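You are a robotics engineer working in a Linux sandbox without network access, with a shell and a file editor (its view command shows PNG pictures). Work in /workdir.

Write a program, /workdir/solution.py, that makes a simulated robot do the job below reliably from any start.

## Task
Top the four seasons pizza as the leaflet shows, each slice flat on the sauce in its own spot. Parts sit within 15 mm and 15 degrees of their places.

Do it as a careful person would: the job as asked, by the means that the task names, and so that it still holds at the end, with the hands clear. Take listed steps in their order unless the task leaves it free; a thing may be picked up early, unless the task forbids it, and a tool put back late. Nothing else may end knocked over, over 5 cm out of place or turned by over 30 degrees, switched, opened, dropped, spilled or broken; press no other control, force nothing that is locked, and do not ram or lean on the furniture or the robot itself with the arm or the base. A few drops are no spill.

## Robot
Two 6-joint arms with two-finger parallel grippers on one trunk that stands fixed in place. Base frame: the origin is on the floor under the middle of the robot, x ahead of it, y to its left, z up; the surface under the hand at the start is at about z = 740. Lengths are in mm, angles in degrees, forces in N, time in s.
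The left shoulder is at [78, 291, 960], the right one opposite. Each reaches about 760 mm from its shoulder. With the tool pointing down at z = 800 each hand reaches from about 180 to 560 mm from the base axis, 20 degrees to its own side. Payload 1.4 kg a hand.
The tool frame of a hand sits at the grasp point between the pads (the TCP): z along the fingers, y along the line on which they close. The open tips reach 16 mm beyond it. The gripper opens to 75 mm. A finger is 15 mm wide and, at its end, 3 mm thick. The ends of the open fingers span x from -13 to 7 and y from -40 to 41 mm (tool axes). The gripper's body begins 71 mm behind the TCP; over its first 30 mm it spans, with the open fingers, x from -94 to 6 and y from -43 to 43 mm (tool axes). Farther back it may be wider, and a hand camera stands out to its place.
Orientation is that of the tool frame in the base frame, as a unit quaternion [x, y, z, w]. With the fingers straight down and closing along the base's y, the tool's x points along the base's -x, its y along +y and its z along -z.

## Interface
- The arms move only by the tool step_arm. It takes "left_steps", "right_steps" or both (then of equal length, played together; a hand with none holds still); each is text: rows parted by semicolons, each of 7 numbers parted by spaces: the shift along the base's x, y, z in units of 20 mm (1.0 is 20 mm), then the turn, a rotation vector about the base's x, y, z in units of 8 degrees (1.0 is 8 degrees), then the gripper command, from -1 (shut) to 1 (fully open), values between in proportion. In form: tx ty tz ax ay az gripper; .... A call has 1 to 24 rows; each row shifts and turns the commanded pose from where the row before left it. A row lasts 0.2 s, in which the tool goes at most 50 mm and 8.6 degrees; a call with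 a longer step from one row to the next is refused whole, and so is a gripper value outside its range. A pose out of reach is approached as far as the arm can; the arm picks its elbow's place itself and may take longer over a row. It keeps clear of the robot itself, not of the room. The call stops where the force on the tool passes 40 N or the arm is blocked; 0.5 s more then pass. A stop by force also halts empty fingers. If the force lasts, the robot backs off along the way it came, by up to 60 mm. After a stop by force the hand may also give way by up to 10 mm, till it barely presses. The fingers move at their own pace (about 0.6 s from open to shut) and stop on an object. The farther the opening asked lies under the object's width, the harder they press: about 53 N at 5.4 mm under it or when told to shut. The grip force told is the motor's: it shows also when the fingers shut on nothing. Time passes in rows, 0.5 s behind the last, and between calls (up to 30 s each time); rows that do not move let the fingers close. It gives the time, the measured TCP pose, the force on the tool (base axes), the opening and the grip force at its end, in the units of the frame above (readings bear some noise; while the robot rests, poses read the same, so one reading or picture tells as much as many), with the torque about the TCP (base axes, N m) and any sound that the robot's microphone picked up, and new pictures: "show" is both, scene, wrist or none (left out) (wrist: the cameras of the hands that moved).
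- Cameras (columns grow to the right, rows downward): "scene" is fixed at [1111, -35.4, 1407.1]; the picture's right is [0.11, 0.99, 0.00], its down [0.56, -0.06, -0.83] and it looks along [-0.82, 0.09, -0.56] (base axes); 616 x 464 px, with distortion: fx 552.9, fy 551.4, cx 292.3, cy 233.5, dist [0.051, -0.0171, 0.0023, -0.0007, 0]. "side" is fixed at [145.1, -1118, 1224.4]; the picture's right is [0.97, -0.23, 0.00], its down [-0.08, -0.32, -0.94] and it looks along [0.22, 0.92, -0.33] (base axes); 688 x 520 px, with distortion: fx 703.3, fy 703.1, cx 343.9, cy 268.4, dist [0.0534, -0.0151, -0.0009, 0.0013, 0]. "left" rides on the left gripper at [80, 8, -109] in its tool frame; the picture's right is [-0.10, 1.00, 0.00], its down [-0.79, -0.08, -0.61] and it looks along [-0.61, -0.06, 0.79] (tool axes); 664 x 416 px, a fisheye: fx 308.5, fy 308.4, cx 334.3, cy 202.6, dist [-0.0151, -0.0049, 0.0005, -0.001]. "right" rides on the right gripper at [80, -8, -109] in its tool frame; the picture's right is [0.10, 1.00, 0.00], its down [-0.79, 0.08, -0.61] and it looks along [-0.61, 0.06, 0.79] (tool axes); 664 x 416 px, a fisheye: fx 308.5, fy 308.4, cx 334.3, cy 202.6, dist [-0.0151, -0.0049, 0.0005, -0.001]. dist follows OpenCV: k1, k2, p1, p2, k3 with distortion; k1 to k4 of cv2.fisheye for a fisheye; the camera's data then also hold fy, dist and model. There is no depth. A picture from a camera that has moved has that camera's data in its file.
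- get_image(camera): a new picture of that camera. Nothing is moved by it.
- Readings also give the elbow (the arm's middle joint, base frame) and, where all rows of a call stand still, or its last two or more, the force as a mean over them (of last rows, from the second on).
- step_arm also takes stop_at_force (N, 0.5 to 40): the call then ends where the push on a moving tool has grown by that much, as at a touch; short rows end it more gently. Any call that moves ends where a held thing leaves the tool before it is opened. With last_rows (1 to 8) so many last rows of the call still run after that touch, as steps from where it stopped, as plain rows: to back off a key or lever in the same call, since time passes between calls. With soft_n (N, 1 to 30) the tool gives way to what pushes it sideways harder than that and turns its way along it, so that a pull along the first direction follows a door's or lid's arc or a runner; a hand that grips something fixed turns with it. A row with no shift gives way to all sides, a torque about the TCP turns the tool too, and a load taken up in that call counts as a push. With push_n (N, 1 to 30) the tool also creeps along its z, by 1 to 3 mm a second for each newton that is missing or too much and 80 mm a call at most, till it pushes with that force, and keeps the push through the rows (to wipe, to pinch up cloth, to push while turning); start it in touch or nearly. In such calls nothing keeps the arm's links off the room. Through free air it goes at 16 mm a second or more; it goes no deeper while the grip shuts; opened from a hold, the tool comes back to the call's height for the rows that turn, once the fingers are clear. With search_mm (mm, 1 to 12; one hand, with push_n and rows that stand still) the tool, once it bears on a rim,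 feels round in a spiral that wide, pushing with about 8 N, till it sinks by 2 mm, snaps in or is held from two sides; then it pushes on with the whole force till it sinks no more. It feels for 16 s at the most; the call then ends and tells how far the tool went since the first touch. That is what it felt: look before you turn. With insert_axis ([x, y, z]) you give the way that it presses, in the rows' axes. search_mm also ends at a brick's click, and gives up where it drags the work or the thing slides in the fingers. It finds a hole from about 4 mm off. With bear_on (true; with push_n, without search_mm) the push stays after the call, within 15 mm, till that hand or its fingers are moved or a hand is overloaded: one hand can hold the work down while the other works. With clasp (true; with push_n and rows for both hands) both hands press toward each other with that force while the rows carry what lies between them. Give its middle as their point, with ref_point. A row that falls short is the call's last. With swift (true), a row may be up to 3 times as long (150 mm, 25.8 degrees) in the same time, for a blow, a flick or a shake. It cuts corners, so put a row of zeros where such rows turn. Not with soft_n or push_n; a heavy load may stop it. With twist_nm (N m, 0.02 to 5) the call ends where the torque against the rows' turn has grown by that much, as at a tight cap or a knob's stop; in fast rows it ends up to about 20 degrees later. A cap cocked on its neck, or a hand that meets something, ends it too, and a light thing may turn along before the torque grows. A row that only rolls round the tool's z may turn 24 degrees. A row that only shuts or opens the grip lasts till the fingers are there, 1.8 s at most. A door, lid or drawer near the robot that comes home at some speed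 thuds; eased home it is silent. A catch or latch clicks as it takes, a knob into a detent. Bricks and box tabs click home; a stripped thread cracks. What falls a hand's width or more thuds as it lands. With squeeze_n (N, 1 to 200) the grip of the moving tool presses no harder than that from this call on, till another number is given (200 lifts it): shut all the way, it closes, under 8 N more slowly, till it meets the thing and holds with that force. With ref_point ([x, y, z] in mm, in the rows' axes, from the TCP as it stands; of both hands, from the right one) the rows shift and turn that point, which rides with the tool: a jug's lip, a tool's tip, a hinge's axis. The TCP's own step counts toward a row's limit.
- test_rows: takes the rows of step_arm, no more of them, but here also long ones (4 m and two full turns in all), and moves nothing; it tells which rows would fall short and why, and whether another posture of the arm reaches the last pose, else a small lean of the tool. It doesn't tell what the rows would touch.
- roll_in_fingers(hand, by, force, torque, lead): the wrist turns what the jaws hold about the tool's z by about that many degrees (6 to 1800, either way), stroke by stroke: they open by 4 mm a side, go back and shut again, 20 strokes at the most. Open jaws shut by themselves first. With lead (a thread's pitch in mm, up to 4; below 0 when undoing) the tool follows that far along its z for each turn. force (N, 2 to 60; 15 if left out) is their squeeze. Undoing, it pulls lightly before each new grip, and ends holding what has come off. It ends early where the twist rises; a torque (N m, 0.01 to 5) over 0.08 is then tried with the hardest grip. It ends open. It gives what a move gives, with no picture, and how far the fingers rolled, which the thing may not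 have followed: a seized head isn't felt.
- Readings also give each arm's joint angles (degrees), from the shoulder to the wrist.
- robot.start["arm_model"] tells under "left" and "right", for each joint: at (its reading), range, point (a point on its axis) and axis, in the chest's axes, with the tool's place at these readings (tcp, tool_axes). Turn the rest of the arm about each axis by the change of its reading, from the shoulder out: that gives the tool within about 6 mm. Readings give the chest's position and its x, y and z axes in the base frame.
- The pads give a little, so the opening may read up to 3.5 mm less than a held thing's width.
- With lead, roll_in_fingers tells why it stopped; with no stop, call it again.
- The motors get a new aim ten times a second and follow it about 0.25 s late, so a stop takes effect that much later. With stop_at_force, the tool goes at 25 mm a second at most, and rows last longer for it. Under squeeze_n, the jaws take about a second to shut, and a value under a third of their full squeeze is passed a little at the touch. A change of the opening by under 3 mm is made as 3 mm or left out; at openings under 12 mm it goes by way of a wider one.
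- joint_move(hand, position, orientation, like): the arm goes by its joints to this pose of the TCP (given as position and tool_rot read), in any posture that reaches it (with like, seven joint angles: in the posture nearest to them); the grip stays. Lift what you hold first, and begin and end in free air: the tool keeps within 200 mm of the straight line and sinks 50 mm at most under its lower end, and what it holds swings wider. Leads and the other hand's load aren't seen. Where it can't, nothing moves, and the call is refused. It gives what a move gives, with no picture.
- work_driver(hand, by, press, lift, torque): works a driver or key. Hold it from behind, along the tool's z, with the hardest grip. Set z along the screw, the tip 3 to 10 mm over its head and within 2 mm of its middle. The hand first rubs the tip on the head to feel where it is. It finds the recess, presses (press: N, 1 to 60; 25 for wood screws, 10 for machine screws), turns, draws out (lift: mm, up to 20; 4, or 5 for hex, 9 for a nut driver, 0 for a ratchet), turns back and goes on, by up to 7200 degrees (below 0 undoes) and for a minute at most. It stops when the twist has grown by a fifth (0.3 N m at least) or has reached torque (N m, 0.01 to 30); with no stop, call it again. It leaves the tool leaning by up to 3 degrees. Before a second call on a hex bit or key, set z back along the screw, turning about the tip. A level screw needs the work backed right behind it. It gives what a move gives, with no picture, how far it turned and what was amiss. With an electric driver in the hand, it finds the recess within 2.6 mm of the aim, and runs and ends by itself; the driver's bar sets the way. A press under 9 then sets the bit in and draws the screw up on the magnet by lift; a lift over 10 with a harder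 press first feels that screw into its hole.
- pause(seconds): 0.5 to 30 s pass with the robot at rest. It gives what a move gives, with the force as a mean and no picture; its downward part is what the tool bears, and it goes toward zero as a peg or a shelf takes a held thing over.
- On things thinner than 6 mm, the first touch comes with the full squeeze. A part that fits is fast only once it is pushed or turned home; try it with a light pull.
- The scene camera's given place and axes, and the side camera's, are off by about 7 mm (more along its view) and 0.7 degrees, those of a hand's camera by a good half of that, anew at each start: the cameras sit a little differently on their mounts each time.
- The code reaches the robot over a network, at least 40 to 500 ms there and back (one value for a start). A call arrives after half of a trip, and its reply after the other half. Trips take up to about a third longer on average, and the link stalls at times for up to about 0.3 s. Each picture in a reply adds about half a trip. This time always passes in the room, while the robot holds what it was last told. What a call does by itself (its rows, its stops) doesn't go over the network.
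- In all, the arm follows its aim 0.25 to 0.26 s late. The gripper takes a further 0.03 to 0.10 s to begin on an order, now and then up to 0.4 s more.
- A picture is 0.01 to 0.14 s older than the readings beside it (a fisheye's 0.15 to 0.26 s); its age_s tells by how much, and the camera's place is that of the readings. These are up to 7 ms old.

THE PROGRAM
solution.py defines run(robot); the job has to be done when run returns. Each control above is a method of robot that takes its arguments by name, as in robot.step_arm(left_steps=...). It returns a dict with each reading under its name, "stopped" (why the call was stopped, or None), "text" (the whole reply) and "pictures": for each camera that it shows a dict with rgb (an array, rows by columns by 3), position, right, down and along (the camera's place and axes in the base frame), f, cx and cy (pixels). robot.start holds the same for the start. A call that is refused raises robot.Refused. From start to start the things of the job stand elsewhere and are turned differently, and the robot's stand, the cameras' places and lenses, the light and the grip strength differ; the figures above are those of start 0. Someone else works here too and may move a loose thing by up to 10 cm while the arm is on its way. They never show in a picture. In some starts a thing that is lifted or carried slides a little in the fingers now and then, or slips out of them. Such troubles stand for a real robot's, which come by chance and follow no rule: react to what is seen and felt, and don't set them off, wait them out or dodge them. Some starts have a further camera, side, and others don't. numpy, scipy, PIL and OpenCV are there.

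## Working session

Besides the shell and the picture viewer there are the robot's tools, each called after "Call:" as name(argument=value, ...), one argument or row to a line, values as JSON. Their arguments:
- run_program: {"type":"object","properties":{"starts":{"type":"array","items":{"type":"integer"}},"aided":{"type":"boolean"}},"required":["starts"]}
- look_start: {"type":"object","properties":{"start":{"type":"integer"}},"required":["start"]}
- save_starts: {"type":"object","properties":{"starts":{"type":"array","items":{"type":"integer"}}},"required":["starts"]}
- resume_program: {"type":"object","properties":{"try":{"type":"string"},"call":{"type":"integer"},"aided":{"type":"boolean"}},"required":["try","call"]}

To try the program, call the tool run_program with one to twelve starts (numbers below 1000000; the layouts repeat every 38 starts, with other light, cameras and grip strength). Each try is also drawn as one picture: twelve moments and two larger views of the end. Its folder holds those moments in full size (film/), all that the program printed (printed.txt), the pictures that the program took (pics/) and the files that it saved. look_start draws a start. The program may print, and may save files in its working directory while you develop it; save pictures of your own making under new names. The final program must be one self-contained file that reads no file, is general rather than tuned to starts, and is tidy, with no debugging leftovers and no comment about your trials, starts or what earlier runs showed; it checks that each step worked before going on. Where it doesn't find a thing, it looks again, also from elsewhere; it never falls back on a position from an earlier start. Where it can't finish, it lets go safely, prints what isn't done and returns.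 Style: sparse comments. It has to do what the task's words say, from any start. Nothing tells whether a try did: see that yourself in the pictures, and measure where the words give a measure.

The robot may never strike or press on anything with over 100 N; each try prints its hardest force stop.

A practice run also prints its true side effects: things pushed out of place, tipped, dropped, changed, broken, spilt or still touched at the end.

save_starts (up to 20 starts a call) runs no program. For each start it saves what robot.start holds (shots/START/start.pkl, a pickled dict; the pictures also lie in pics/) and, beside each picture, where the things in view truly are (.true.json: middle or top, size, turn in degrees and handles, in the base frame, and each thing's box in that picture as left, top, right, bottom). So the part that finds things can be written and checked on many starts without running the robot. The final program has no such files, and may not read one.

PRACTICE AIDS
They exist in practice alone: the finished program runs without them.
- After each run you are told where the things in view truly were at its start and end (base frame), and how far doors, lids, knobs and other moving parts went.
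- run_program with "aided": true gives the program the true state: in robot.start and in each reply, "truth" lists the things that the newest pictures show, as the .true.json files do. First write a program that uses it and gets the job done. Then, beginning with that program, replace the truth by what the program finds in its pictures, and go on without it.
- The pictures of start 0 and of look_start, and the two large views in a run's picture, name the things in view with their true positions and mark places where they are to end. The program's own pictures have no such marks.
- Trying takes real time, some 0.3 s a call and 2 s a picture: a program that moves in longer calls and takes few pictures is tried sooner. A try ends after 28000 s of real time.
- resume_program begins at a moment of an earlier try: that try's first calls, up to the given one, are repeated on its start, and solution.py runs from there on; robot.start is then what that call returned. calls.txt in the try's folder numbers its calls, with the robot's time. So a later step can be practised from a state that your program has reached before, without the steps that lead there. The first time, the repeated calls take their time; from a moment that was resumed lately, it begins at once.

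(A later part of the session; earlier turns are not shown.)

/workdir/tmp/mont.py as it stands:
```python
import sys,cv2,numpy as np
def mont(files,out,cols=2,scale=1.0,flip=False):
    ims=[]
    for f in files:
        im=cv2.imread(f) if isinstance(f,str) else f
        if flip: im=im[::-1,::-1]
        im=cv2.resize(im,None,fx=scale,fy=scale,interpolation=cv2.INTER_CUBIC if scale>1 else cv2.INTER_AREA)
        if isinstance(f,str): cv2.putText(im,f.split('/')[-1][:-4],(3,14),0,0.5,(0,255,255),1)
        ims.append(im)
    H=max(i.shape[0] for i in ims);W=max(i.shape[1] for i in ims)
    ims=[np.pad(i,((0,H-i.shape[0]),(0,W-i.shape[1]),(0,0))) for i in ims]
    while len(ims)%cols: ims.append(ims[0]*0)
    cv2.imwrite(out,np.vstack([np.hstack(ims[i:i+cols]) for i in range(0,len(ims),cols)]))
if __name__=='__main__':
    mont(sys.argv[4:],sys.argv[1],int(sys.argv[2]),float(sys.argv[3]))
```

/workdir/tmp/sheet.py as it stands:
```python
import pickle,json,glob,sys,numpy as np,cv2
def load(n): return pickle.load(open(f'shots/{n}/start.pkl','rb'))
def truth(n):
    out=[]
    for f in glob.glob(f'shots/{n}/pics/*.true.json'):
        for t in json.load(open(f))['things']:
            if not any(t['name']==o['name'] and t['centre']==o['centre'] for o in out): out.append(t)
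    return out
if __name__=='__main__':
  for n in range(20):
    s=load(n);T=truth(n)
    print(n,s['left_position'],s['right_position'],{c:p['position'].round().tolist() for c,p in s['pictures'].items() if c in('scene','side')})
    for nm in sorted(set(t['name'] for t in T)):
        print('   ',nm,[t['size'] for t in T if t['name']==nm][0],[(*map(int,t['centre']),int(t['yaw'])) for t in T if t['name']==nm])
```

```bash
cd /workdir; cat src/e_world.py
```

```text
class Thing:
    def __init__(self, shape, pose):
        self.shape, self.pose = shape, pose
        self.sightings, self.misses, self.failed_yaws = [], 0, []

    def seen_in(self, view):
        return bool(self.sightings) and self.sightings[-1][0] is view

    @property
    def xy(self):
        return self.pose[0][:2]

    @property
    def yaw(self):
        return bearing(self.pose[1][:, 0])

    @property
    def floor(self):
        return self.pose[0][2] - self.shape.height

    def distance(self, xy):
        return self.shape.distance(turned(xy - self.xy, -self.yaw))

    def hull(self):
        rim = self.shape.footprint
        return placed(self.pose, np.vstack([lifted(rim, self.shape.rise), lifted(rim, -self.shape.height)]))

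    def room_to_rims(self, xy, view, middle):
        """How far points are from straight edges near the thing, such as a tray's rim."""
        blind = view.free.copy()
        cv2.fillConvexPoly(blind, cv2.convexHull(view.project(self.hull() - self.pose[0] + middle)
                                                 .round().astype(np.int32)), 0)
        angles, offsets = np.arange(0, 360, 3), np.arange(self.shape.radius - 3, self.shape.radius + 25)
        grid = (polar(offsets, angles[:, None])[:, :, None]
                + polar(np.arange(-45, 46, 3), angles[:, None] + 90)[:, None])
        ray = middle - view.pose[0]
        foot = middle - ray / ray[2] * (middle[2] - self.pose[0][2])
        pixels = view.project(lifted(foot[:2] + grid, self.floor + 5))
        light, seen = tints(view.sample(pixels))[2], view.sample(pixels, cv2.erode(blind, np.ones((7, 7)))) > 0
        seen = seen[:, 2:] & seen[:, :-2]
        steps = np.clip(light[:, 2:] - light[:, :-2], -0.2, 0.2) * seen
        rows, columns = np.nonzero(abs(steps.sum(-1)) > 0.075 * np.maximum(seen.sum(-1), 20))
        return np.min(offsets[columns + 1] - (xy - self.xy) @ polar(1, angles[rows]).T, axis=-1, initial=30)


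class World:
    """One Kalman filter over both arms' errors and the poses of all things on the table."""

    def __init__(self):
        self.errors = np.tile(Arm.ERROR_MEAN, 2)
        self.doubt = np.diag(np.tile(Arm.ERROR_SPREAD, 2) ** 2)
        self.things, self.laid = [], []

    def all_of(self, shape):
        return [thing for thing in self.things if thing.shape is shape]

    @property
    def base(self):
        return next(iter(self.all_of(BASE)), None)

    def slices(self):
        return [thing for thing in self.things if not isinstance(thing.shape, Wide)]

    def toppings(self):
        """The slices that lie on the base."""
        return [thing for thing in self.slices()
                if self.base and norm(thing.xy - self.base.xy) < BASE.radius and thing.floor > BOARD_TOP]

    def room(self, xy, z, without=None):
        """How far points at height z are from the things that reach above them."""
        tall = [thing for thing in self.things if thing is not without and thing.pose[0][2] + thing.shape.rise > z]
        return np.min([np.full(xy.shape[:-1], 30.0)] + [thing.distance(xy) for thing in tall], axis=0)

    def slots(self, thing):
        return len(self.errors) + 6 * self.things.index(thing) + np.arange(6)

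    def add(self, thing, spread, carrier=None):
        grown = np.eye(len(self.doubt) + 6, len(self.doubt))
        if carrier:
            grown[-6:, self.slots(carrier)] = carry(thing.pose[0] - carrier.pose[0])
        self.doubt = grown @ self.doubt @ grown.T
        self.things.append(thing)
        self.loosen(thing, spread)

    def lay(self, shape, pose):
        self.add(Thing(shape, pose), [2.5, 2.5, 0.5, 0.7, 0.7, 4], self.base)

    def forget(self, thing):
        slots = self.slots(thing)
        self.doubt = np.delete(np.delete(self.doubt, slots, 0), slots, 1)
        self.things.remove(thing)

    def forget_base(self):
        """Drops the base, keeping in mind how the toppings lie on it."""
        if self.base:
            self.laid = [(thing.shape, joined(inverted(self.base.pose), thing.pose)) for thing in self.toppings()]
            for thing in self.toppings() + [self.base]:
                self.forget(thing)

    def restore_toppings(self):
        if self.base:
            for thing in self.slices():
                if norm(thing.xy - self.base.xy) < BASE.radius + 10:
                    self.forget(thing)
            for shape, pose in self.laid:
                self.lay(shape, joined(self.base.pose, pose))

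    def loosen(self, thing, spread):
        self.doubt[self.slots(thing), self.slots(thing)] += np.square(spread)

    def drift(self, hand, degrees):
        """What is left of an arm's error belongs to its posture, and fades as that changes."""
        kept, slots = 0.98 * np.exp(-degrees / 25), hand.slots[-6:]
        self.errors[slots] *= kept
        self.doubt[slots] *= kept
        self.doubt[:, slots] *= kept
        self.doubt[slots, slots] += (1 - kept ** 2) * Arm.ERROR_SPREAD[-6:] ** 2

    def sensitivity(self, hand, thing):
        """How the thing's pose, as the camera sees it, changes with the filter's state."""
        H = np.zeros((6, len(self.doubt)))
        H[:, self.slots(thing)] = np.eye(6)
        H[:, hand.slots] = -carry(thing.pose[0] - hand.view.pose[0]) @ hand.camera_slopes
        return H

    def absorb(self, hand, thing, fit):
        """Takes in a sighting, unless it is too far from what was expected."""
        values, axes = np.linalg.eigh(fit.information)
        axes, values = axes.T[values > 2e-3], values[values > 2e-3]
        miss = axes @ step_between(thing.pose, fit.pose) - axes @ fit.pull / values
        noise = np.diag(1 / values) + axes @ thing.shape.bias(hand.view, fit.pose) @ axes.T
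        H = axes @ self.sensitivity(hand, thing)
        S = H @ self.doubt @ H.T + noise
        if miss @ np.linalg.solve(S, miss) > 22:
            return False
        gain = np.linalg.solve(S, H @ self.doubt).T
        self.doubt -= gain @ S @ gain.T
        step = gain @ miss
        self.errors += step[:len(self.errors)]
        for other in self.things:
            other.pose = moved(other.pose, step[self.slots(other)])
        thing.sightings, thing.misses = thing.sightings[-2:] + [(hand.view, fit.pose)], 0
        hand.view.pose = joined(hand.pose(), hand.mount)
        return True

    def levels(self, shape, xy):
        """The heights at which a face may lie there, the likeliest first, with their spread and tilt."""
        if shape is BASE:
            return [(SAUCE + 0.3, 0.8, 0.7), (SAUCE, 5, 4)]
        if shape is BOARD:
            return [(BOARD_TOP, 0.5, 0.2)]
        top, base = shape.height, self.base
        if base and norm(xy - base.xy) < BASE.face:
            return [(SAUCE - SINK + top, 0.6, 0.7), (SAUCE + top + 6, 4, 12)]
        flat = (TABLE + 2 + top, 2.5, 0.7) if shape is TOMATO else (TRAY + top, 1.0, 0.7)
        return [flat, (BOARD_TOP + top, 8, 12)]

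    def admit(self, hand, thing, fit):
        ray = fit.pose[0] - hand.view.pose[0]
        near = norm(ray) < 260 or thing.shape is BASE
        for z, spread, tilt in self.levels(thing.shape, fit.pose[0][:2])[:1 + near]:
            thing.pose = (hand.view.pose[0] + ray * (z - hand.view.pose[0][2]) / ray[2],
                          spin(UP * np.radians(bearing(fit.pose[1][:, 0]))))
            self.add(thing, [30, 30, spread, tilt, tilt, 30])
            if self.absorb(hand, thing, fit) and thing.floor > TABLE - 4:
                return True
            self.forget(thing)
        return False

    def doubt_about(self, hand, thing):
        H = self.sensitivity(hand, thing)[:3]
        return np.sqrt(np.trace(H @ self.doubt @ H.T))

    def sighting(self, hand, thing):
        """How much of a thing is in this picture, and its fit there if one is found."""
        view, shape = hand.view, thing.shape
        outline = placed(thing.pose, shape.outline(eye_of(view, thing.pose))[0])
        sight = view.shows(view.project(outline)).mean()
        if sight < shape.least_sight or norm(thing.pose[0] - view.pose[0]) > shape.sight_range:
            return 0, None
        doubt = self.doubt_about(hand, thing)
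        fit = shape.measure(view, thing.pose) if doubt < 6 else None
        if not fit and (doubt < 10 or isinstance(shape, Wide)):  # else a slice may be mistaken for its neighbour
            span = 12 + 3 * doubt if isinstance(shape, Wide) else 24
            fit = next(shape.search(view, thing.xy, thing.pose[0][2], span, 2), None)
            fit = fit and (shape.measure(view, (fit.pose[0], thing.pose[1])) or fit)
        return sight, fit

    def track_base(self, hand):
        base = self.base
        with hand.view.without(thing.hull() for thing in self.toppings()):
            sight, fit = self.sighting(hand, base)
            overhead = sight > 0.3 and norm(hand.view.pose[0][:2] - base.xy) < 190
            if fit and self.absorb(hand, base, fit) or not overhead:
                return
            if fit and norm(step_between(base.pose, fit.pose)) < 6:
                for thing in self.toppings() + [base]:
                    self.loosen(thing, [3, 3, 0.3, 0.3, 0.3, 2])
                if self.absorb(hand, base, fit):
                    return
            base.misses += 1
            if fit or base.misses > 1 or not BASE.looks_right(hand.view, base.pose):
                self.forget_base()

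    def track(self, hand, thing):
        """Follows a slice. Only a clear, close look may tell that it has gone or lies otherwise."""
        sight, fit = self.sighting(hand, thing)
        distance = norm(thing.pose[0] - hand.view.pose[0])
        if fit and self.absorb(hand, thing, fit) or sight < 0.8 or distance > 320:
            return
        if not fit:
            thing.misses += distance < 230
            gone = self.doubt_about(hand, thing) < 5 and thing.shape.stands_out(hand.view, thing.pose) < 0.04
            if gone or thing.misses > bool(thing.sightings):
                self.forget(thing)
        elif distance < 230:
            self.loosen(thing, [6, 6, 0, 0, 0, 10])
            if not self.absorb(hand, thing, fit):
                self.forget(thing)
                self.admit(hand, thing, fit)

    def discover(self, hand, shape, count):
        """Looks over the whole picture for things of a kind, till `count` of them are known."""
        view, base = hand.view, self.base
        ahead = view.pose[0][:2] + 160 * unit(view.pose[1][:2, 2])
        areas = [(ahead, TRAY + shape.height, 380)]
        if shape is BASE:
            areas = [(ahead, SAUCE, 300)]
        elif shape is BOARD:
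            areas = [(base.xy, BOARD_TOP, 170)]
        elif base:
            areas.append((base.xy, SAUCE + shape.height, BASE.radius))
        for middle, z, span in areas:
            if len(self.all_of(shape)) >= count:
                return
            for fit in shape.search(view, middle, z, span, count + 6):
                place = fit.pose[0]
                taken = any(norm(np.cross(thing.pose[0] - view.pose[0], unit(place - view.pose[0])))
                            < 1.2 * shape.face + 2 * self.doubt_about(hand, thing) for thing in self.all_of(shape))
                on_table = (WORK_AREA[0] < place[:2]).all() and (place[:2] < WORK_AREA[1]).all()
                plain = (fit.sight > shape.least_sight + 0.2 and fit.support > shape.least_support + 0.15
                         and norm(place - view.pose[0]) < shape.sight_range)
                if on_table and plain and not taken and len(self.all_of(shape)) < count:
                    self.admit(hand, Thing(shape, fit.pose), fit)

    def observe(self, hand):
        for thing in self.things:
            self.loosen(thing, [0.1, 0.1, 0.03, 0.02, 0.02, 0.05])
        view = hand.view
        if self.base:
            self.track_base(hand)
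        if not self.base and hand.reading[0][2] > SAUCE + 65:  # from closer, too little of it shows
            self.discover(hand, BASE, 1)
            self.restore_toppings()
        for thing in sorted(self.slices(), key=lambda thing: norm(thing.pose[0] - view.pose[0])):
            self.track(hand, thing)
        if not self.base:
            return
        for shape, places in LEAFLET:
            self.discover(hand, shape, len(places) - (hand.held is not None and hand.held.shape is shape))
        with view.without([self.base.hull()]):
            for board in self.all_of(BOARD):
                fit = self.sighting(hand, board)[1]
                if fit and not self.absorb(hand, board, fit) and fit.sight > board.shape.least_sight + 0.2:
                    self.forget(board)
            self.discover(hand, BOARD, 1)
```

```bash
cd /workdir; cat src/f_hand.py src/z_dev.py
```

```text
def tool_pose(stance):
    """A stance is x and y between the pads, z of the fingertips, yaw and pitch."""
    R = attitude(*stance[3:])
    return stance[:3] - np.r_[(R @ PAD)[:2], min(R[2] @ NEAR_TIP, R[2] @ FAR_TIP)], R


def at_height(stance, z):
    return np.r_[stance[:2], z, stance[3:]]


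def camera_pose(picture):
    axes = np.array([picture[key] for key in ("right", "down", "along")]).T
    return np.array(picture["position"]), Rotation.from_matrix(axes).as_matrix()


class Hand:
    """One arm, steered by where its fingers truly are."""

    def __init__(self, robot, side, world):
        self.robot, self.side, self.world = robot, side, world
        self.arm = Arm(robot.start, side)
        self.slots = np.arange(36) + 36 * (side == "right")
        self.outward = 1 if side == "left" else -1
        self.q, self.slack = self.arm.rest, np.zeros(6)
        self.read(robot.start)
        self.stay()
        self.opening, self.squeeze_limit = self.width, 200
        self.held = self.hold = self.view = self.camera_slopes = None

        picture = robot.start["pictures"][side]
        self.mount = self.nominal = joined(inverted(self.reading), camera_pose(picture))
        self.mount_fits = []
        self.find_mount(picture)
        view = View(picture, joined(self.pose(), self.mount))
        view.cover_gripper(self.pose(), self.width)
        self.gains = view.white_balance(WORK_AREA.mean(0), TABLE)

    def read(self, reply):
        def value(name):
            return reply[f"{self.side}_{name}"]

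        self.reading = np.array(value("position")), Rotation.from_quat(value("tool_rot")).as_matrix()
        self.width, self.squeeze = value("width"), value("finger_force")
        q = np.radians(value("joint angles"))[self.arm.joints]
        turn = np.degrees(q - self.q)
        self.q, self.slack = q, np.where(abs(turn) > 0.15, np.sign(turn), self.slack)
        self.world.drift(self, norm(turn))

    def pose(self, change=0):
        true = self.arm.true_pose(self.q, self.slack, self.world.errors[self.slots] + change)
        return moved(self.reading, step_between(self.arm.forward(self.q)[:2], true))

    def stay(self):
        """Takes the place where the hand has stopped as the one it was sent to."""
        t, R = self.pose()
        angles = bearing(R[:, 1]) - 90, -np.degrees(np.arcsin(R[2, 0]))
        self.command = self.reading
        self.stance = self.unwound(np.r_[t - tool_pose(np.r_[0, 0, 0, angles])[0], angles])

    def heading(self, xy):
        return bearing(xy - self.arm.foot[:2])

    def unwound(self, stance):
        heading = self.heading(stance[:2])
        return np.r_[stance[:3], heading + wrap(stance[3] - heading), stance[4]]

    def reaches(self, stance):
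        """Whether the arm can stand there, its camera clear of the trunk."""
        if abs(wrap(stance[3] - self.heading(stance[:2]))) > 100:
            return False
        goal = tool_pose(stance)
        q = self.arm.inverse(goal, 0, self.world.errors[self.slots], margin=4)
        return q is not None and all(norm(np.maximum(placed(pose, CAMERA_MIDDLE)[::2] - TRUNK_EDGE, 0)) > 42
                                     for pose in (goal, self.arm.forward(q)[:2]))

    def aim(self, stance, origin, again):
        """The reading at a stance, and the command that gets there from `origin` against friction."""
        goal, errors = tool_pose(stance), self.world.errors[self.slots]
        q = self.arm.inverse(goal, self.slack, errors, margin=0)
        if q is None:
            return [moved(goal, step_between(self.pose(), self.reading))] * 2
        target, slopes = self.arm.forward(q)[:2], self.arm.slopes(q)
        way = np.clip(np.linalg.solve(slopes, step_between(origin, target)) / 0.15, -1, 1)
        target = moved(target, step_between(self.arm.true_pose(q, np.where(abs(way) < 1, self.slack, way), errors), goal))
        lead = self.arm.sticking(q)
        if again:
            lead = np.clip(np.sign(way) * np.linalg.solve(slopes, step_between(origin, self.command)), lead, lead + 0.3)
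        return target, moved(target, slopes @ (lead * way))

    def send(self, poses, openings):
        """Commands a row for each pose. False if the robot stopped or fell short on the way."""
        rows = []
        for pose, opening in zip(poses, openings):
            step = step_between(self.command, pose) / np.repeat([20, 8], 3)
            rows.append(" ".join(f"{value:.4f}" for value in [*step, min(opening / 37.5 - 1, 1)]))
            self.command, self.opening = pose, opening
        for first in range(0, len(rows), 24):
            steps = {f"{self.side}_steps": ";".join(rows[first:first + 24])}
            reply = self.robot.step_arm(**steps, squeeze_n=self.squeeze_limit)
            self.read(reply)
            if reply["stopped"] or f"{self.side} hand out of reach" in reply["text"]:
                self.stay()
                return False
        return True

    def move(self, *stances, pace=40, again=False):
        """Straight legs through the stances, at up to `pace` mm a row."""
        poses, target, command = [], self.reading, self.command
        for stance in stances:
            start, end = self.stance, self.unwound(stance)
            before = step_between(tool_pose(start), command)
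            target, command = self.aim(end, target, again)
            after = step_between(tool_pose(end), command)
            whole = end - start
            effort = max(norm(whole[:3] + after[:3] - before[:3]) / pace, (norm(whole[3:]) + norm((after - before)[3:])) / 7.5)
            count = int(np.ceil(effort + min(2, 2 * effort - 0.6))) or 1
            speeds = np.minimum(np.minimum(np.arange(count) + 1, count - np.arange(count)), 3)
            poses += [moved(tool_pose(start + part * whole), before + part * (after - before))
                      for part in np.cumsum(speeds) / speeds.sum()]
            self.stance = end
        if not self.send(poses, [self.opening] * len(poses)):
            return False
        if self.stance[2] > SAUCE + 12:  # in free air, a miss tells of an error in the command as known here
            self.command = moved(self.command, 0.15 * np.clip(step_between(target, self.reading), -4, 4))
        return True

    def miss(self):
        return step_between(self.pose(), tool_pose(self.stance))[:3]

    def shift(self, stance, within=1.5):
        """A short, slow and exact move. Gives the distance that is left."""
        for count in range(4):
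            if not self.move(stance, pace=15, again=count > 0):
                return np.inf
            if norm(self.miss()) < within + 0.4 * count or self.miss()[2] < -6:
                break
        return norm(self.miss())

    def rise(self, z=CLEAR, pace=20):
        return self.stance[2] > z - 1 or self.move(at_height(self.stance, z), pace=pace)

    def travel(self, stance):
        """Up, across and down."""
        legs = [at_height(self.stance, CLEAR)] * int(self.stance[2] < CLEAR - 1)
        legs += [at_height(stance, CLEAR)] * int(stance[2] < CLEAR - 1)
        return self.move(*legs, stance, pace=30 if self.held else 45)

    def set_fingers(self, *openings):
        self.send([self.command] * len(openings), openings)

    def open(self, opening):
        self.opening = opening
        for _ in range(3):
            if opening - self.width > 2 or self.width - opening > 3:
                self.set_fingers(opening)
        self.squeeze_limit = 200

    def shut(self):
        """Closes on the crust and keeps up a light squeeze. Gives the width of what is held."""
        self.squeeze_limit = 4
        for _ in range(3):
            self.set_fingers(0, 0, 0)
            if self.squeeze > 2:
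                break
        return self.width

    def pinch(self, width):
        """Closes on a soft slice by the opening alone, till it gives by about a 24th.

        A set squeeze overshoots and dents it, and so does a long step. So the fingers come near
        and then take their least step: one of 3 mm, made when a little over 2 are asked.
        """
        near = width * 23 / 24 + 2.7
        for _ in range(5):
            self.set_fingers(near)
            reached = self.width
            for step in (2.15, 2.5):
                if self.squeeze < 1.3 and self.width > reached - 1.2:
                    self.set_fingers(self.width - step)
            if self.squeeze >= 1.3:
                self.opening = self.width + 0.6
                return True
            near -= np.clip(0.9 - (reached - near), 0.3, 0.9)
            self.set_fingers(near + 7)
        return False

    def holds(self):
        """Whether the fingers still feel something; a low reading is taken twice."""
        if self.squeeze < 0.5:
            self.set_fingers(self.opening)
        return self.squeeze >= 0.5

    def find_mount(self, picture):
        """Tells from the fingers in its picture how the camera sits on the hand."""
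        fit = Fingers(self.width).locate(View(picture, self.nominal))
        if fit.support > 0.75:
            self.mount_fits.append(step_between(self.nominal, joined(inverted(fit.pose), self.nominal)))
            self.mount = moved(self.nominal, np.median(self.mount_fits, axis=0))

    def look(self, picture=None):
        picture = picture or self.robot.get_image(camera=self.side)["pictures"][self.side]
        self.reading = joined(camera_pose(picture), inverted(self.nominal))
        if len(self.mount_fits) < 5 and self.width > 70:
            self.find_mount(picture)
        tool = self.pose()
        view = self.view = View(picture, joined(tool, self.mount), self.gains)
        view.cover_gripper(tool, self.width)
        self.camera_slopes = 100 * np.array([step_between(view.pose, joined(self.pose(change), self.mount))
                                             for change in 0.01 * np.eye(36)]).T
        if self.held:
            self.check_hold(view, tool)
        self.world.observe(self)

    def check_hold(self, view, tool):
        """Measures how the held slice, which gives a little, sits between the fingers."""
        thing, across = self.held, tool[1][:, 1]
        t, R = thing.pose = joined(tool, self.hold)
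        natural = np.ptp(thing.shape.footprint @ (across @ R)[:2])
        squash = np.eye(3) - np.clip(1 - (self.width + 1) / natural, 0, 0.2) * np.outer(across, across)
        guess = t, squash @ R
        fit = (thing.shape.measure(view, guess, (2, 2, 1.5, 4, 4, 6))
               or thing.shape.measure(view, thing.shape.align(view, guess), (5, 5, 3, 12, 12, 12)))
        if fit and norm(fit.pose[0] - t) < 15:
            thing.pose = fit.pose[0], Rotation.from_matrix(np.linalg.solve(squash, fit.pose[1])).as_matrix()
            thing.sightings = [(view, thing.pose)]
            self.hold = joined(inverted(tool), thing.pose)
        view.cover(thing.hull(), 3)


# ---- development harness (not in the final program)
import pickle, traceback, functools, time as _time
_run = run
_log, _calls, _truth, _lines = [], [], {}, []
def _say(*a):
    _lines.append(' '.join(str(x) for x in a))
class _Proxy:
    def __init__(s, r):
        s._r, s.Refused = r, r.Refused
        s.start = s._note('start', {}, r.start)
    def _note(s, name, kw, reply):
        _log.append((name, kw, reply)); _calls.append(_time.time())
        if reply.get('stopped'): _say('   STOP', len(_log) - 1, reply['stopped'][:90])
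        return {k: v for k, v in reply.items() if k != 'truth'}
    def __getattr__(s, name):
        return lambda **kw: s._note(name, kw, getattr(s._r, name)(**kw))
def _fmt(x):
    if isinstance(x, dict): return ''
    if isinstance(x, Hand): return x.side[0].upper()
    if isinstance(x, Thing): return x.shape.name[:4] + str(np.round(x.pose[0]).astype(int).tolist())
    if isinstance(x, Spot): return 'spot' + str(np.round(x.offset).astype(int).tolist())
    if isinstance(x, Grip): return 'g%d' % x.turn
    if isinstance(x, (np.ndarray, float)): return str(np.round(x, 1).tolist()).replace(' ', '')
    if isinstance(x, (list, tuple)): return '(' + ' '.join(map(_fmt, x)) + ')'
    return getattr(x, 'name', None) or ('f' if callable(x) else str(x))
def _trace(cls, name, extra=None):
    f = getattr(cls, name)
    def g(s, *a, **k):
        n, args = len(_log), _fmt(a); out = f(s, *a, **k)
        _say(n, '%.0fs' % next((r['time'] for _, _, r in _log[::-1] if 'time' in r), 0), name, args, '->', _fmt(out), extra(s, *a) if extra else '', '+%d' % (len(_log) - n))
        return out
    setattr(cls, name, g)
def _errs(hand, *a):
    T = _log and _log[-1][2].get("truth") or []; out = []; w = hand.world
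    for t in w.things + ([hand.held] if hand.held else []):
        if not t.seen_in(hand.view):
            if t.misses or t is hand.held: out.append(t.shape.name[:3] + '-miss')
            continue
        c = [x for x in T if t.shape.name in x['name']]
        if not c: out.append(t.shape.name[:3]); continue
        x = min(c, key=lambda x: norm(t.xy - x['centre'][:2])); d = t.xy - x['centre'][:2]
        z = t.pose[0][2] - (x['foot_top_z'][1] - 9 * (t.shape is BASE))
        out.append('%s%s(%.0f,%.0f,%.0f%s)' % ('H' * (t is hand.held), t.shape.name[:3], *d, z, ',%.0f' % wrap(t.yaw - x['yaw'] - 90 * (t.shape is MUSHROOM)) if t.shape in (BASE, MUSHROOM) else ''))
    return hand.side[0].upper() + ' ' + ' '.join(out)
for _n in ('stroke', 'seat_base', 'plan_transfer', 'pick', 'place', 'find_base', 'seat', 'landing'): _trace(Job, _n)
_trace(Hand, 'look', _errs); _trace(Hand, 'shut'); _trace(Hand, 'set_fingers', lambda h, *a: 'w%.1f F%.1f' % (h.width, h.squeeze)); _trace(Hand, 'shift'); _trace(Hand, 'move', lambda h, *a: _fmt(h.miss()) + (' F%.1f' % h.squeeze if h.held else '')); _trace(World, 'forget_base')
def _verdict():
    T = next((r['truth'] for _, _, r in _log[::-1] if r.get('truth')), None)
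    if not T: return 'no truth'
    b = [t for t in T if t['name'] == 'pizza base']
    if not b: return 'no base'
    b = b[0]; out = []; worst = 0
    for shape, places in LEAFLET:
        c = [t for t in T if shape.name in t['name']]
        for p in places:
            xy = b['centre'][:2] + turned(polar(*p), b['yaw'] + 90)
            t = min(c, key=lambda t: norm(xy - t['centre'][:2]), default=None)
            if t is None: out.append('none'); worst = 99; continue
            d = norm(xy - t['centre'][:2]); dz = t['foot_top_z'][0] - 760; a = wrap(t['yaw'] - b['yaw']) * (shape is MUSHROOM)
            out.append('%.0f' % d + ('z%d' % dz if abs(dz) > 1 else '') + ('t%d' % t['tilt'] if t['tilt'] > 2 else '') + ('/%d' % a if shape is MUSHROOM else ''))
            worst = max(worst, d, abs(a), t['tilt'], 5 * abs(dz))
    return ('OK ' if worst < 15 else 'FAIL ') + ' '.join(out) + ' yaw %d' % b['yaw']
def run(robot):
    t0 = _time.time(); p = _Proxy(robot)
    try: _run(p)
    except Exception: _say(traceback.format_exc()); print(traceback.format_exc()[-600:])
    finally:
        if 'truth' in robot.start: p.get_image(camera='scene')
        print(_verdict(), 'calls', len(_log), 'pics', sum(n == 'get_image' for n, _, _ in _log), 'real %.0f' % (_time.time() - t0))
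        open('trace.txt', 'w').write('\n'.join(_lines) + '\n' + _verdict() + '\n')
        pickle.dump(_log, open('log.pkl', 'wb')); pickle.dump(_calls, open('times.pkl', 'wb'))
```

```bash
cd /workdir; cat src/g_job.py
```

```text
TURNS = np.arange(-180, 180, 10.0)
PITCHES = (14, 20, 26, 31, 36, 40)


def crowding(gap, wanted):
    return np.maximum(wanted - gap, 0) ** 2


class Grip:
    """A slice between the pads, with the hand turned by `turn` against it."""

    def __init__(self, shape, turn):
        outline = turned(shape.footprint, -turn)
        across = outline[:, 1]
        along = sum(outline[abs(across - end) < 0.5, 0].mean() for end in (across.min(), across.max()))
        self.turn, self.width = turn, np.ptp(across)
        self.middle = turned(np.array([along, across.min() + across.max()]) / 2, turn)

    def fingers(self, play):
        """Points of the fingertips in the slice's frame, opened by `play` a side."""
        points = [[x, side * (self.width / 2 + y)] for x in (-10, -4, 3, 10)
                  for y in (0, play + 3.5) for side in (1, -1)]
        return self.middle + turned(points, self.turn)

    def stance(self, xy, yaw, z, pitch):
        return np.r_[xy + turned(self.middle, yaw), z, yaw + self.turn, pitch]


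class Spot:
    """A place of the leaflet, which goes with the base."""

    def __init__(self, world, shape, offset):
        self.world, self.shape, self.offset = world, shape, offset

    @property
    def yaw(self):
        return self.world.base.yaw + LEAFLET_UP

    @property
    def xy(self):
        return self.world.base.xy + turned(self.offset, self.yaw)

    def holds(self, thing):
        flat = thing.floor < self.world.base.pose[0][2] + 3 and thing.pose[1][2, 2] > np.cos(np.radians(7))
        upright = thing.shape is not MUSHROOM or abs(wrap(thing.yaw - self.yaw)) < 9
        return thing.shape is self.shape and norm(thing.xy - self.xy) < 10.5 and flat and upright

    def blocked_by(self, thing):
        return thing.distance(self.xy) < self.shape.radius - 8

    def filled(self):
        return self.world.base is not None and any(map(self.holds, self.world.things))


class Job:
    def __init__(self, robot):
        self.world = World()
        self.hands = [Hand(robot, side, self.world) for side in ("left", "right")]
        self.spots = [Spot(self.world, shape, polar(*place)) for shape, places in LEAFLET for place in places]
        self.busy = list(self.hands)
        self.slippery = []  # bearings on the base at which the crust slipped

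    def use(self, hand):
        """Parks the other hand out of the way."""
        for other in self.busy:
            if other is not hand:
                other.travel(np.array([300, 420 * other.outward, 900, 0, 0]))
        self.busy = [hand]
        return hand

    def nearest_hands(self, xy):
        return sorted(self.hands, key=lambda hand: norm(xy - hand.arm.foot[:2]) - 60 * (hand in self.busy))

    def open_spots(self):
        return [spot for spot in self.spots if not spot.filled()]

    def spot_for(self, thing):
        """The first open spot of a slice's kind on which no other lies."""
        others = [other for other in self.spare(self.world.toppings()) if other is not thing]
        free = [spot for spot in self.open_spots()
                if spot.shape is thing.shape and not any(map(spot.blocked_by, others))]
        return min(free, key=lambda spot: not spot.blocked_by(thing), default=None)

    def spare(self, things):
        return [thing for thing in things if not any(spot.holds(thing) for spot in self.spots)]

    def look_from(self, hand, *stance):
        stance = np.array(stance, float)
        if not hand.reaches(stance):
            return False
        hand.opening = 75
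        self.use(hand).travel(stance)
        hand.look()
        return True

    def search(self, hands, found):
        """Looks over the table, ever more closely, till `found` says so."""
        rounds = [[(420, 300, 860, 8), (520, 330, 850, 20), (280, 260, 870, 0)],
                  [(300, 450, 850, 0), (450, 450, 840, 14), (450, 130, 850, 14), (280, 80, 850, 0)],
                  [(x, y, 830, 14 + (x > 400) * 10) for y in (440, 300, 160, 20) for x in (310, 400, 490)]]
        for places in rounds:
            for hand in hands:
                for x, y, z, pitch in places:
                    if found():
                        return True
                    y *= hand.outward
                    self.look_from(hand, x, y, z, hand.heading(np.array([x, y])) / 2, pitch)
        return bool(found())

    def look_at_base(self, hand, xy, slant=0):
        """A picture of the whole base from above."""
        yaw = hand.heading(xy) + slant
        return any(self.look_from(hand, *xy - polar(back, yaw), z, yaw, pitch) for back, z, pitch
                   in ((55, 865, 10), (70, 855, 14), (90, 850, 20), (110, 845, 26), (140, 845, 32)))

    def find_base(self, near=None):
        """Takes the base's pose afresh, from close by."""
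        world = self.world
        for slant in (0, 0, 30, -30):
            if near is None:
                if not self.search(self.hands, lambda: world.base):
                    return False
                near = world.base.xy
            world.forget_base()
            for hand in self.nearest_hands(near):
                if not world.base:
                    self.look_at_base(hand, near, slant)
            if world.base and norm(world.base.xy - near) < 45:
                return True
            near = world.base.xy if world.base else None
        return world.base is not None

    def seat(self):
        """Where the base is to lie: the middle of its board, as nearly as the arms' reach allows."""
        middle = (self.world.all_of(BOARD) or [self.world.base])[0].xy
        places = middle + square(90, 3).reshape(-1, 2)
        reach = [norm(places + spot.offset - self.hands[spot.shape not in (TOMATO, MUSHROOM)].arm.foot[:2])
                 for spot in self.spots]
        return places[(norm(places - middle) + 10 * np.maximum(np.max(reach, axis=0) - 635, 0)).argmin()]

    def plan_stroke(self, seat):
        """The best way to slide the base by its crust: a hand and its stances.

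        Drawn sideways by the crust, the base turns about a point beyond its middle.
        """
        base, pivot = self.world.base, 80
        to_turn = wrap(-LEAFLET_UP - base.yaw)
        side, turn, pull = np.mgrid[0:360:10, -50:51:2.5, -50:101:4].reshape(3, -1)

        def middle(part, i=slice(None)):
            half = side[i] + part * turn[i] / 2
            swing = 2 * pivot * np.sin(np.radians(part * turn[i] / 2))
            return base.xy + polar(part * pull[i], half) + polar(swing, half + 90)

        off = norm(middle(1) - seat)
        cost = abs(to_turn - turn) + 0.6 * off + 3 * np.maximum(off - 40, 0) + 0.05 * np.maximum(-pull, 0)
        cost += sum(20 * (abs(wrap(side - base.yaw - slipped)) < 25) for slipped in self.slippery)
        best = [np.flatnonzero(side == one)[np.argsort(cost[side == one])[[0, 30, 120]]] for one in np.unique(side)]
        plans = []
        for i in np.ravel(best):
            parts = np.linspace(0, 1, 4)
            path = middle(parts, i) + polar(115, side[i] + parts * turn[i])
            z = placed(base.pose, lifted(polar(105, side[i] - base.yaw), 0))[2] + 1.5
            inner = base.xy + polar(96, side[i] + np.array([-5, 0, 5]))
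            if self.world.room(inner, z, base).min() < 4 or path[:, 0].max() > seat[0] + 140:
                continue
            for hand in self.hands:
                yaws = side[i] + parts * turn[i] + 90
                yaws += 180 * (abs(wrap(yaws.mean() - hand.heading(path.mean(0)))) > 90)
                plans += [(cost[i] + 0.5 * pitch + 2 * (hand not in self.busy), hand,
                           np.c_[lifted(path, z), yaws, [pitch] * 4]) for pitch in PITCHES[:-1]]
        for _, hand, stances in sorted(plans, key=lambda plan: plan[0]):
            if all(map(hand.reaches, stances[[0, 3, 1]])):
                return hand, stances
        return None

    def stroke(self, hand, stances):
        """Pinches the crust and slides the base. Gives where its middle should now be."""
        base = self.world.base
        before = base.pose[0]
        hand.opening = 38
        self.use(hand).travel(at_height(stances[0], stances[0, 2] + 22))
        hand.open(38)
        hand.look()
        if base not in self.world.things or norm(base.pose[0] - before) > 12:
            return base.xy
        stances = stances + np.r_[base.pose[0] - before - 6 * UP, 0, 0]  # bearing lightly on the sauce
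        end, held = base.xy, False
        if (hand.shift(at_height(stances[0], stances[0, 2] + 10), 2) < 5
                and hand.move(stances[0], pace=15, again=True) and 9 < hand.shut() < 25):
            held = hand.move(*stances[1:], pace=20)
            end = hand.stance[:2] + turned(base.xy - stances[0, :2], hand.stance[3] - stances[0, 3])
        if not held:
            self.slippery.append(bearing(stances[0, :2] - base.xy) - base.yaw)
        hand.open(32)
        hand.rise()
        return end

    def seat_base(self):
        """Slides and turns the base till it lies on its board the way up that the leaflet shows."""
        for _ in range(14):
            if not self.world.base:
                return False
            base, seat = self.world.base, self.seat()
            if norm(base.xy - seat) < 9 and abs(wrap(base.yaw + LEAFLET_UP)) < 5:
                return True
            plan = self.plan_stroke(seat)
            if not plan or not self.find_base(self.stroke(*plan)):
                return False
        return False

    def pick_costs(self, thing, grips):
        points = thing.xy + turned([grip.fingers(4) for grip in grips], thing.yaw)
        room = self.world.room(points, thing.floor + 3, thing).min(-1)
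        widths = np.array([grip.width for grip in grips])
        cost = crowding(room, 5) + 1000 * (widths > widths.min() + 1.8)
        if thing not in self.world.toppings():
            rims = [thing.room_to_rims(points, view, pose[0]).min(-1) for view, pose in thing.sightings]
            cost += np.mean(crowding(np.array(rims), 5), axis=0) if rims else 0
        cost += (30 * polar(1, TURNS + thing.yaw + 90) @ thing.pose[1][:2, 2]) ** 2
        for yaw in thing.failed_yaws:
            cost += 40 * (abs(wrap(2 * (TURNS + thing.yaw - yaw))) < 50)
        return cost

    def place_costs(self, spot, grips, without=None):
        """For each grip: how crowded the best place round the spot is, and that place."""
        shifts = square(7, 1).reshape(-1, 2)
        places = spot.xy + shifts[norm(shifts) < 7.1]
        outline = places[:, None] + turned(spot.shape.footprint, spot.yaw)
        cost = 2 * crowding(self.world.room(outline, SAUCE + 3, without).min(-1), 6)
        cost += 0.25 * norm(places - spot.xy) ** 2
        for other in self.spots:
            if other is not spot and norm(other.xy - spot.xy) < 65 and not other.filled():
                cost += 0.5 * crowding(other.shape.distance(turned(outline - other.xy, -other.yaw)).min(-1), 8)
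        best = np.argsort(cost)[:40]
        fingers = places[best, None] + turned([grip.fingers(2) for grip in grips], spot.yaw)[:, None]
        cost = cost[best] + crowding(self.world.room(fingers, SAUCE + 3, without).min(-1), 4)
        return cost.min(1), places[best[cost.argmin(1)]]

    def plan_transfer(self, thing, spot, hands):
        """The hand, pitch and grip that best take a slice to a spot."""
        grips = [Grip(thing.shape, turn) for turn in TURNS]
        picking, placing = self.pick_costs(thing, grips), self.place_costs(spot, grips, thing)[0]
        twist = abs(wrap(TURNS[:, None] - TURNS)) * (thing.shape is MUSHROOM)
        plans = []
        for hand in hands:
            strain = [(wrap(TURNS + at.yaw - hand.heading(at.xy)) / 40) ** 2 for at in (thing, spot)]
            if norm(hand.stance[:2] - thing.xy) < 25:
                strain[0] += 5 * (abs(wrap(TURNS + thing.yaw - hand.stance[3])) > 6)
            cost = (picking + strain[0])[:, None] + placing + strain[1] + np.where(twist > 0, 300 + 5 * twist, 0)
            pairs = np.argwhere((cost < 1000) & (strain[0] < 12)[:, None] & (strain[1] < 7))
            plans += [(cost[i, j] + 0.4 * pitch, hand, pitch, i, j) for i, j in pairs for pitch in PITCHES]

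        @functools.cache
        def reaches(hand, pitch, i, at):
            return hand.reaches(grips[i].stance(at.xy, at.yaw, (thing.floor if at is thing else SAUCE) + 3, pitch))

        for _, hand, pitch, i, j in sorted(plans, key=lambda plan: plan[0]):
            if reaches(hand, pitch, i, thing) and reaches(hand, pitch, j, spot):
                return hand, pitch, grips[i]
        return None

    def hover(self, thing, spot):
        """Brings a hand over a slice and looks at it. Gives the hand, pitch and grip, or None."""
        hands, hand = self.nearest_hands(thing.xy), None
        for count in range(4):
            plan = self.plan_transfer(thing, spot, hands)
            if not plan:
                break
            _, pitch, grip = plan
            stance = grip.stance(thing.xy, thing.yaw, max(thing.pose[0][2] + 18, SAUCE + 16), pitch)
            if hand and thing.seen_in(hand.view) and (count > 2 or norm(hand.unwound(stance) - hand.stance) < 18):
                return plan
            hand = self.use(plan[0])
            hands, hand.opening = [hand], grip.width + 9
            hand.travel(stance)
            hand.look()
            if thing not in self.world.things or not self.world.base:
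                return None
        thing.failed_yaws.append(hand.stance[3] if hand else 0)
        return None

    def pick(self, thing, spot):
        """Takes up a slice. Gives the hand that holds it, or None."""
        plan = self.hover(thing, spot)
        if not plan:
            return None
        hand, pitch, grip = plan
        stance = grip.stance(thing.xy, thing.yaw, thing.floor + 2.5, pitch)
        hand.open(grip.width + 9)
        thing.failed_yaws.append(stance[3])
        if (hand.shift(at_height(stance, thing.pose[0][2] + 4), 2) < 4 and hand.shift(stance) < 3
                and hand.pinch(grip.width)):
            t, R = joined(inverted(hand.pose()), thing.pose)
            t[1] = turned(-grip.middle, -grip.turn)[1]
            if hand.rise() and hand.holds():
                hand.held, hand.hold = thing, (t, R)
                self.world.forget(thing)
                return hand
        hand.open(grip.width + 9)
        hand.rise()
        hand.look()
        return None

    def landing(self, hand, spot):
        """The stance that stands the held slice in its spot, or None if there is no way."""
        base, shape, pitch = self.world.base, hand.held.shape, hand.stance[4]
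        in_hand = -bearing((attitude(0, pitch) @ hand.hold[1])[:, 0])
        twists = np.array([0, -4, 4, -8, 8]) if shape is MUSHROOM else TURNS
        turns = twists + (in_hand if shape is MUSHROOM else hand.stance[3] - spot.yaw)
        costs, places = self.place_costs(spot, [Grip(shape, turn) for turn in turns])
        costs += (wrap(spot.yaw + turns - hand.heading(spot.xy)) / 40) ** 2
        if shape is MUSHROOM:
            costs += 3 * twists ** 2
        elif norm(hand.stance[:2] - spot.xy) < 25:
            costs += 5 * (twists != 0)
        for i in np.argsort(costs):
            stance = np.r_[0, 0, 0, spot.yaw + turns[i], pitch]
            pose = joined(tool_pose(stance), hand.hold)
            lowest = placed(pose, lifted(shape.footprint, -shape.height))[:, 2].min()
            sauce = placed(base.pose, lifted(turned(places[i] - base.xy, -base.yaw), 0))[2]
            stance[:3] = *places[i] - pose[0][:2], sauce + np.clip(-lowest - SINK / 2, 1, 6)
            if hand.reaches(stance):
                return hand.unwound(stance)
        return None

    def let_go(self, hand):
        thing, hand.held = hand.held, None
        thing.pose = joined(hand.pose(), hand.hold)
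        hand.open(hand.width + 6.5)
        hand.rise(pace=15)
        return thing

    def place(self, hand, spot):
        """Carries the held slice to a spot and lets it go there, else puts it back."""
        world, shape = self.world, hand.held.shape
        origin, looked = hand.stance, False
        for count in range(5):
            stance = self.landing(hand, spot) if world.base and hand.holds() else None
            if stance is None:
                break
            above = at_height(stance, stance[2] + 16)
            if not looked or norm(above - hand.stance) > 8:
                looked = hand.travel(above) and hand.holds()
                if looked:
                    hand.look()
                    spot = world.base and self.spot_for(hand.held)
                    if not spot:
                        break
                continue
            aside = norm(step_between(hand.pose(), tool_pose(above))[:2])
            if (aside < 1.2 or hand.shift(above, 1.2) < 4) and hand.holds():
                hand.shift(stance)
                thing = self.let_go(hand)
                top = world.base.pose[0][2] - SINK + shape.height
                world.lay(shape, (lifted(thing.xy, top), spin(UP * np.radians(thing.yaw))))
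                hand.look()
                return
        if hand.holds():
            hand.travel(at_height(origin, origin[2] + 1))
        self.let_go(hand)
        hand.opening = 75
        hand.move(at_height(hand.stance, 835))
        hand.look()

    def next_slice(self):
        """The slice to move next: one that lies in the way of the leaflet's next step, else one for it."""
        world, shape = self.world, self.open_spots()[0].shape
        spots = [spot for spot in self.open_spots() if spot.shape is shape]
        strays = [thing for thing in self.spare(world.toppings())
                  if thing.shape is shape or any(spot.blocked_by(thing) for spot in spots)]
        for thing in sorted(strays, key=lambda thing: -thing.floor):
            if self.spot_for(thing):
                return thing
        hands = self.hands if shape in (TOMATO, MUSHROOM) else self.hands[::-1]
        self.search(hands, lambda: not world.base or self.spare(world.all_of(shape)))
        return min(self.spare(world.all_of(shape)) if world.base else [], default=None,
                   key=lambda thing: norm(thing.xy - spots[0].xy) + 300 * len(thing.failed_yaws))

    def work(self):
        world = self.world
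        for _ in range(24):
            if not world.base:
                if not self.find_base():
                    return
                self.look_at_base(next(hand for hand in self.hands if hand not in self.busy), world.base.xy)
                self.seat_base()
            elif self.open_spots():
                thing = self.next_slice()
                spot = thing and self.spot_for(thing)
                hand = spot and self.pick(thing, spot)
                if hand:
                    self.place(hand, spot)
                elif world.base and not spot:
                    return
            else:
                self.look_at_base(self.nearest_hands(world.base.xy)[0], world.base.xy)
                if not self.open_spots():
                    return


def run(robot):
    job = Job(robot)
    job.work()
    job.use(None)
    missing = [spot.shape.name for spot in job.open_spots()]
    print("Not done: " + ", ".join(missing) if missing else "The pizza is topped.")
```

```bash
cd /workdir; cat tmp/t7.py; cat tmp/rp.py; cat tmp/sub.py; cat tmp/t6.py; ls runs | tail -30
```

```text
import sys; sys.path.insert(0,'/workdir/tmp')
exec(open('/workdir/tmp/rp.py').read().split("if __name__")[0])
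orig=World.sighting; ims=[]
def sighting(s,hand,thing):
    out=orig(s,hand,thing)
    if thing.shape is BASE and len(_log)-1 in (11,15,19,35):
        v=hand.view; print(len(_log)-1,'doubt',s.doubt_about(hand,thing),out[0],out[1] and (out[1].support,step_between(thing.pose,out[1].pose)))
        ims.append(draw(hand,len(_log)-1))
        for p in v.project(placed(thing.pose,BASE.points)): cv2.circle(ims[-1],tuple(int(x) for x in p),1,(255,255,0))
        for span in (10,20):
            p=Disc.align(BASE,v,thing.pose,span); f=Fit(v,BASE,p,[15,15,20,5,5,.1],(14,9,6,4)); g=Fit(v,BASE,f.pose,LOOSE); print('   ',span,step_between(thing.pose,p),step_between(thing.pose,g.pose),g.support,BASE.looks_right(v,g.pose))
        for p in v.project(placed(g.pose,BASE.points)): cv2.circle(ims[-1],tuple(int(x) for x in p),1,(0,255,0))
    if len(_log)>37: mont(ims,'tmp/a.png',2); raise SystemExit
    return out
World.sighting=sighting
replay('019_start4')
"""perception replay: rp.py RUN [indices to draw...]"""
import sys,pickle,time; sys.path.insert(0,'tmp')
from mont import mont
exec(''.join(open(f'src/{f}.py').read() for f in('a_geom','b_arm','c_view','d_shapes','e_world','f_hand','g_job','z_dev')))
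np.set_printoptions(linewidth=200,suppress=True,precision=2)
def draw(hand,tag,k=1):
    v=hand.view; im=cv2.resize(np.clip(v.rgb[...,::-1]*(.75+.45*v.free[...,None]),0,255).astype('u1'),None,fx=k,fy=k,interpolation=cv2.INTER_CUBIC)
    for t in hand.world.things+([hand.held] if hand.held else []):
        for p in v.project(placed(t.pose,t.shape.outline(eye_of(v,t.pose))[0]))[::1+(k<2)]: cv2.circle(im,tuple(int(x) for x in ((p+.5)*k)),0 if k<2 else 1,(0,255,0) if t.seen_in(v) else (255,0,255))
    cv2.putText(im,str(tag),(3,14),0,.5,(0,255,255),1); return im
def replay(run,show=(),each=None):
    L=pickle.load(open(f'runs/{run}/log.pkl','rb')); _log.clear(); _lines.clear()
    class Rb: start=L[0][2]
    job=Job(Rb); H={h.side:h for h in job.hands}; ims=[]; _log.append(L[0])
    for i,(name,kw,r) in list(enumerate(L))[1:]:
        _log.append((name,kw,r))
        if name=='step_arm':
            h=H['left' if 'left_steps' in kw else 'right']; h.read(r); w=job.world
            pad=placed(h.pose(),PAD)
            if h.squeeze>1.6 and not h.held:
                c=[t for t in w.slices() if norm(t.pose[0]-pad)<20]
                if c: h.held=c[0]; h.hold=joined(inverted(h.pose()),c[0].pose); w.forget(c[0])
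                elif h.width<22 and w.base: w.forget_base()
            elif h.held and h.squeeze<.4:
                t=h.held; h.held=None; t.pose=joined(h.pose(),h.hold)
                if w.base and norm(t.xy-w.base.xy)<110: w.lay(t.shape,(lifted(t.xy,w.base.pose[0][2]-SINK+t.shape.height),spin(UP*np.radians(t.yaw))))
        elif kw.get('camera') in H:
            h=H[kw['camera']]; h.look(r['pictures'][h.side])
            if i in show: ims.append(draw(h,i))
            if each: each(i,h,r)
    return job,ims
if __name__=='__main__':
    t0=time.time(); job,ims=replay(sys.argv[1],list(map(int,sys.argv[2:]))); print('\n'.join(_lines),time.time()-t0)
    if ims: mont(ims,'tmp/a.png',2)
def sub(path, *pairs):
    s=open(path).read()
    for a,b in pairs:
        assert s.count(a)==1,(path,a,s.count(a))
        s=s.replace(a,b)
    open(path,'w').write(s)
import sys,pickle,time; sys.path.insert(0,'tmp')
from sheet import load,truth
exec(''.join(open(f'src/{f}.py').read() for f in('a_geom','b_arm','c_view','d_shapes','e_world','f_hand')))
np.set_printoptions(linewidth=200,suppress=True,precision=1)
class Rb: pass
for n in map(int,sys.argv[1:]):
    r=Rb(); r.start=load(n); T=truth(n); w=World(); H=[Hand(r,s,w) for s in('left','right')]; t0=time.time()
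    for h in H: h.look(r.start['pictures'][h.side])
    out=[]
    for t in w.things:
        c=[x for x in T if t.shape.name in x['name'] and not(t.shape is BOARD and 'pizza' not in x['name'])]
        if not c: out.append(t.shape.name[:3]+'?'); continue
        x=min(c,key=lambda x:norm(t.xy-x['centre'][:2])); d=norm(t.xy-x['centre'][:2])
        out.append(t.shape.name[:3]+('%.0f'%d if d<30 else '!!%s'%t.pose[0])+('/%.0f'%wrap(t.yaw-x['yaw']) if t.shape is BASE else ''))
    print(n,'%.1fs'%(time.time()-t0),*out)
004_start0
005_start0
006_start0
006_start14
006_start5
007_start0
008_start0
009_start0
010_start0
011_start0
012_start0
012_start1
012_start2
013_start0
013_start3
014_start0
015_start0
015_start4
016_start0
016_start4
017_start0
017_start4
018_start0
018_start5
019_start0
019_start4
020_start0
020_start5
021_start0
021_start5
```

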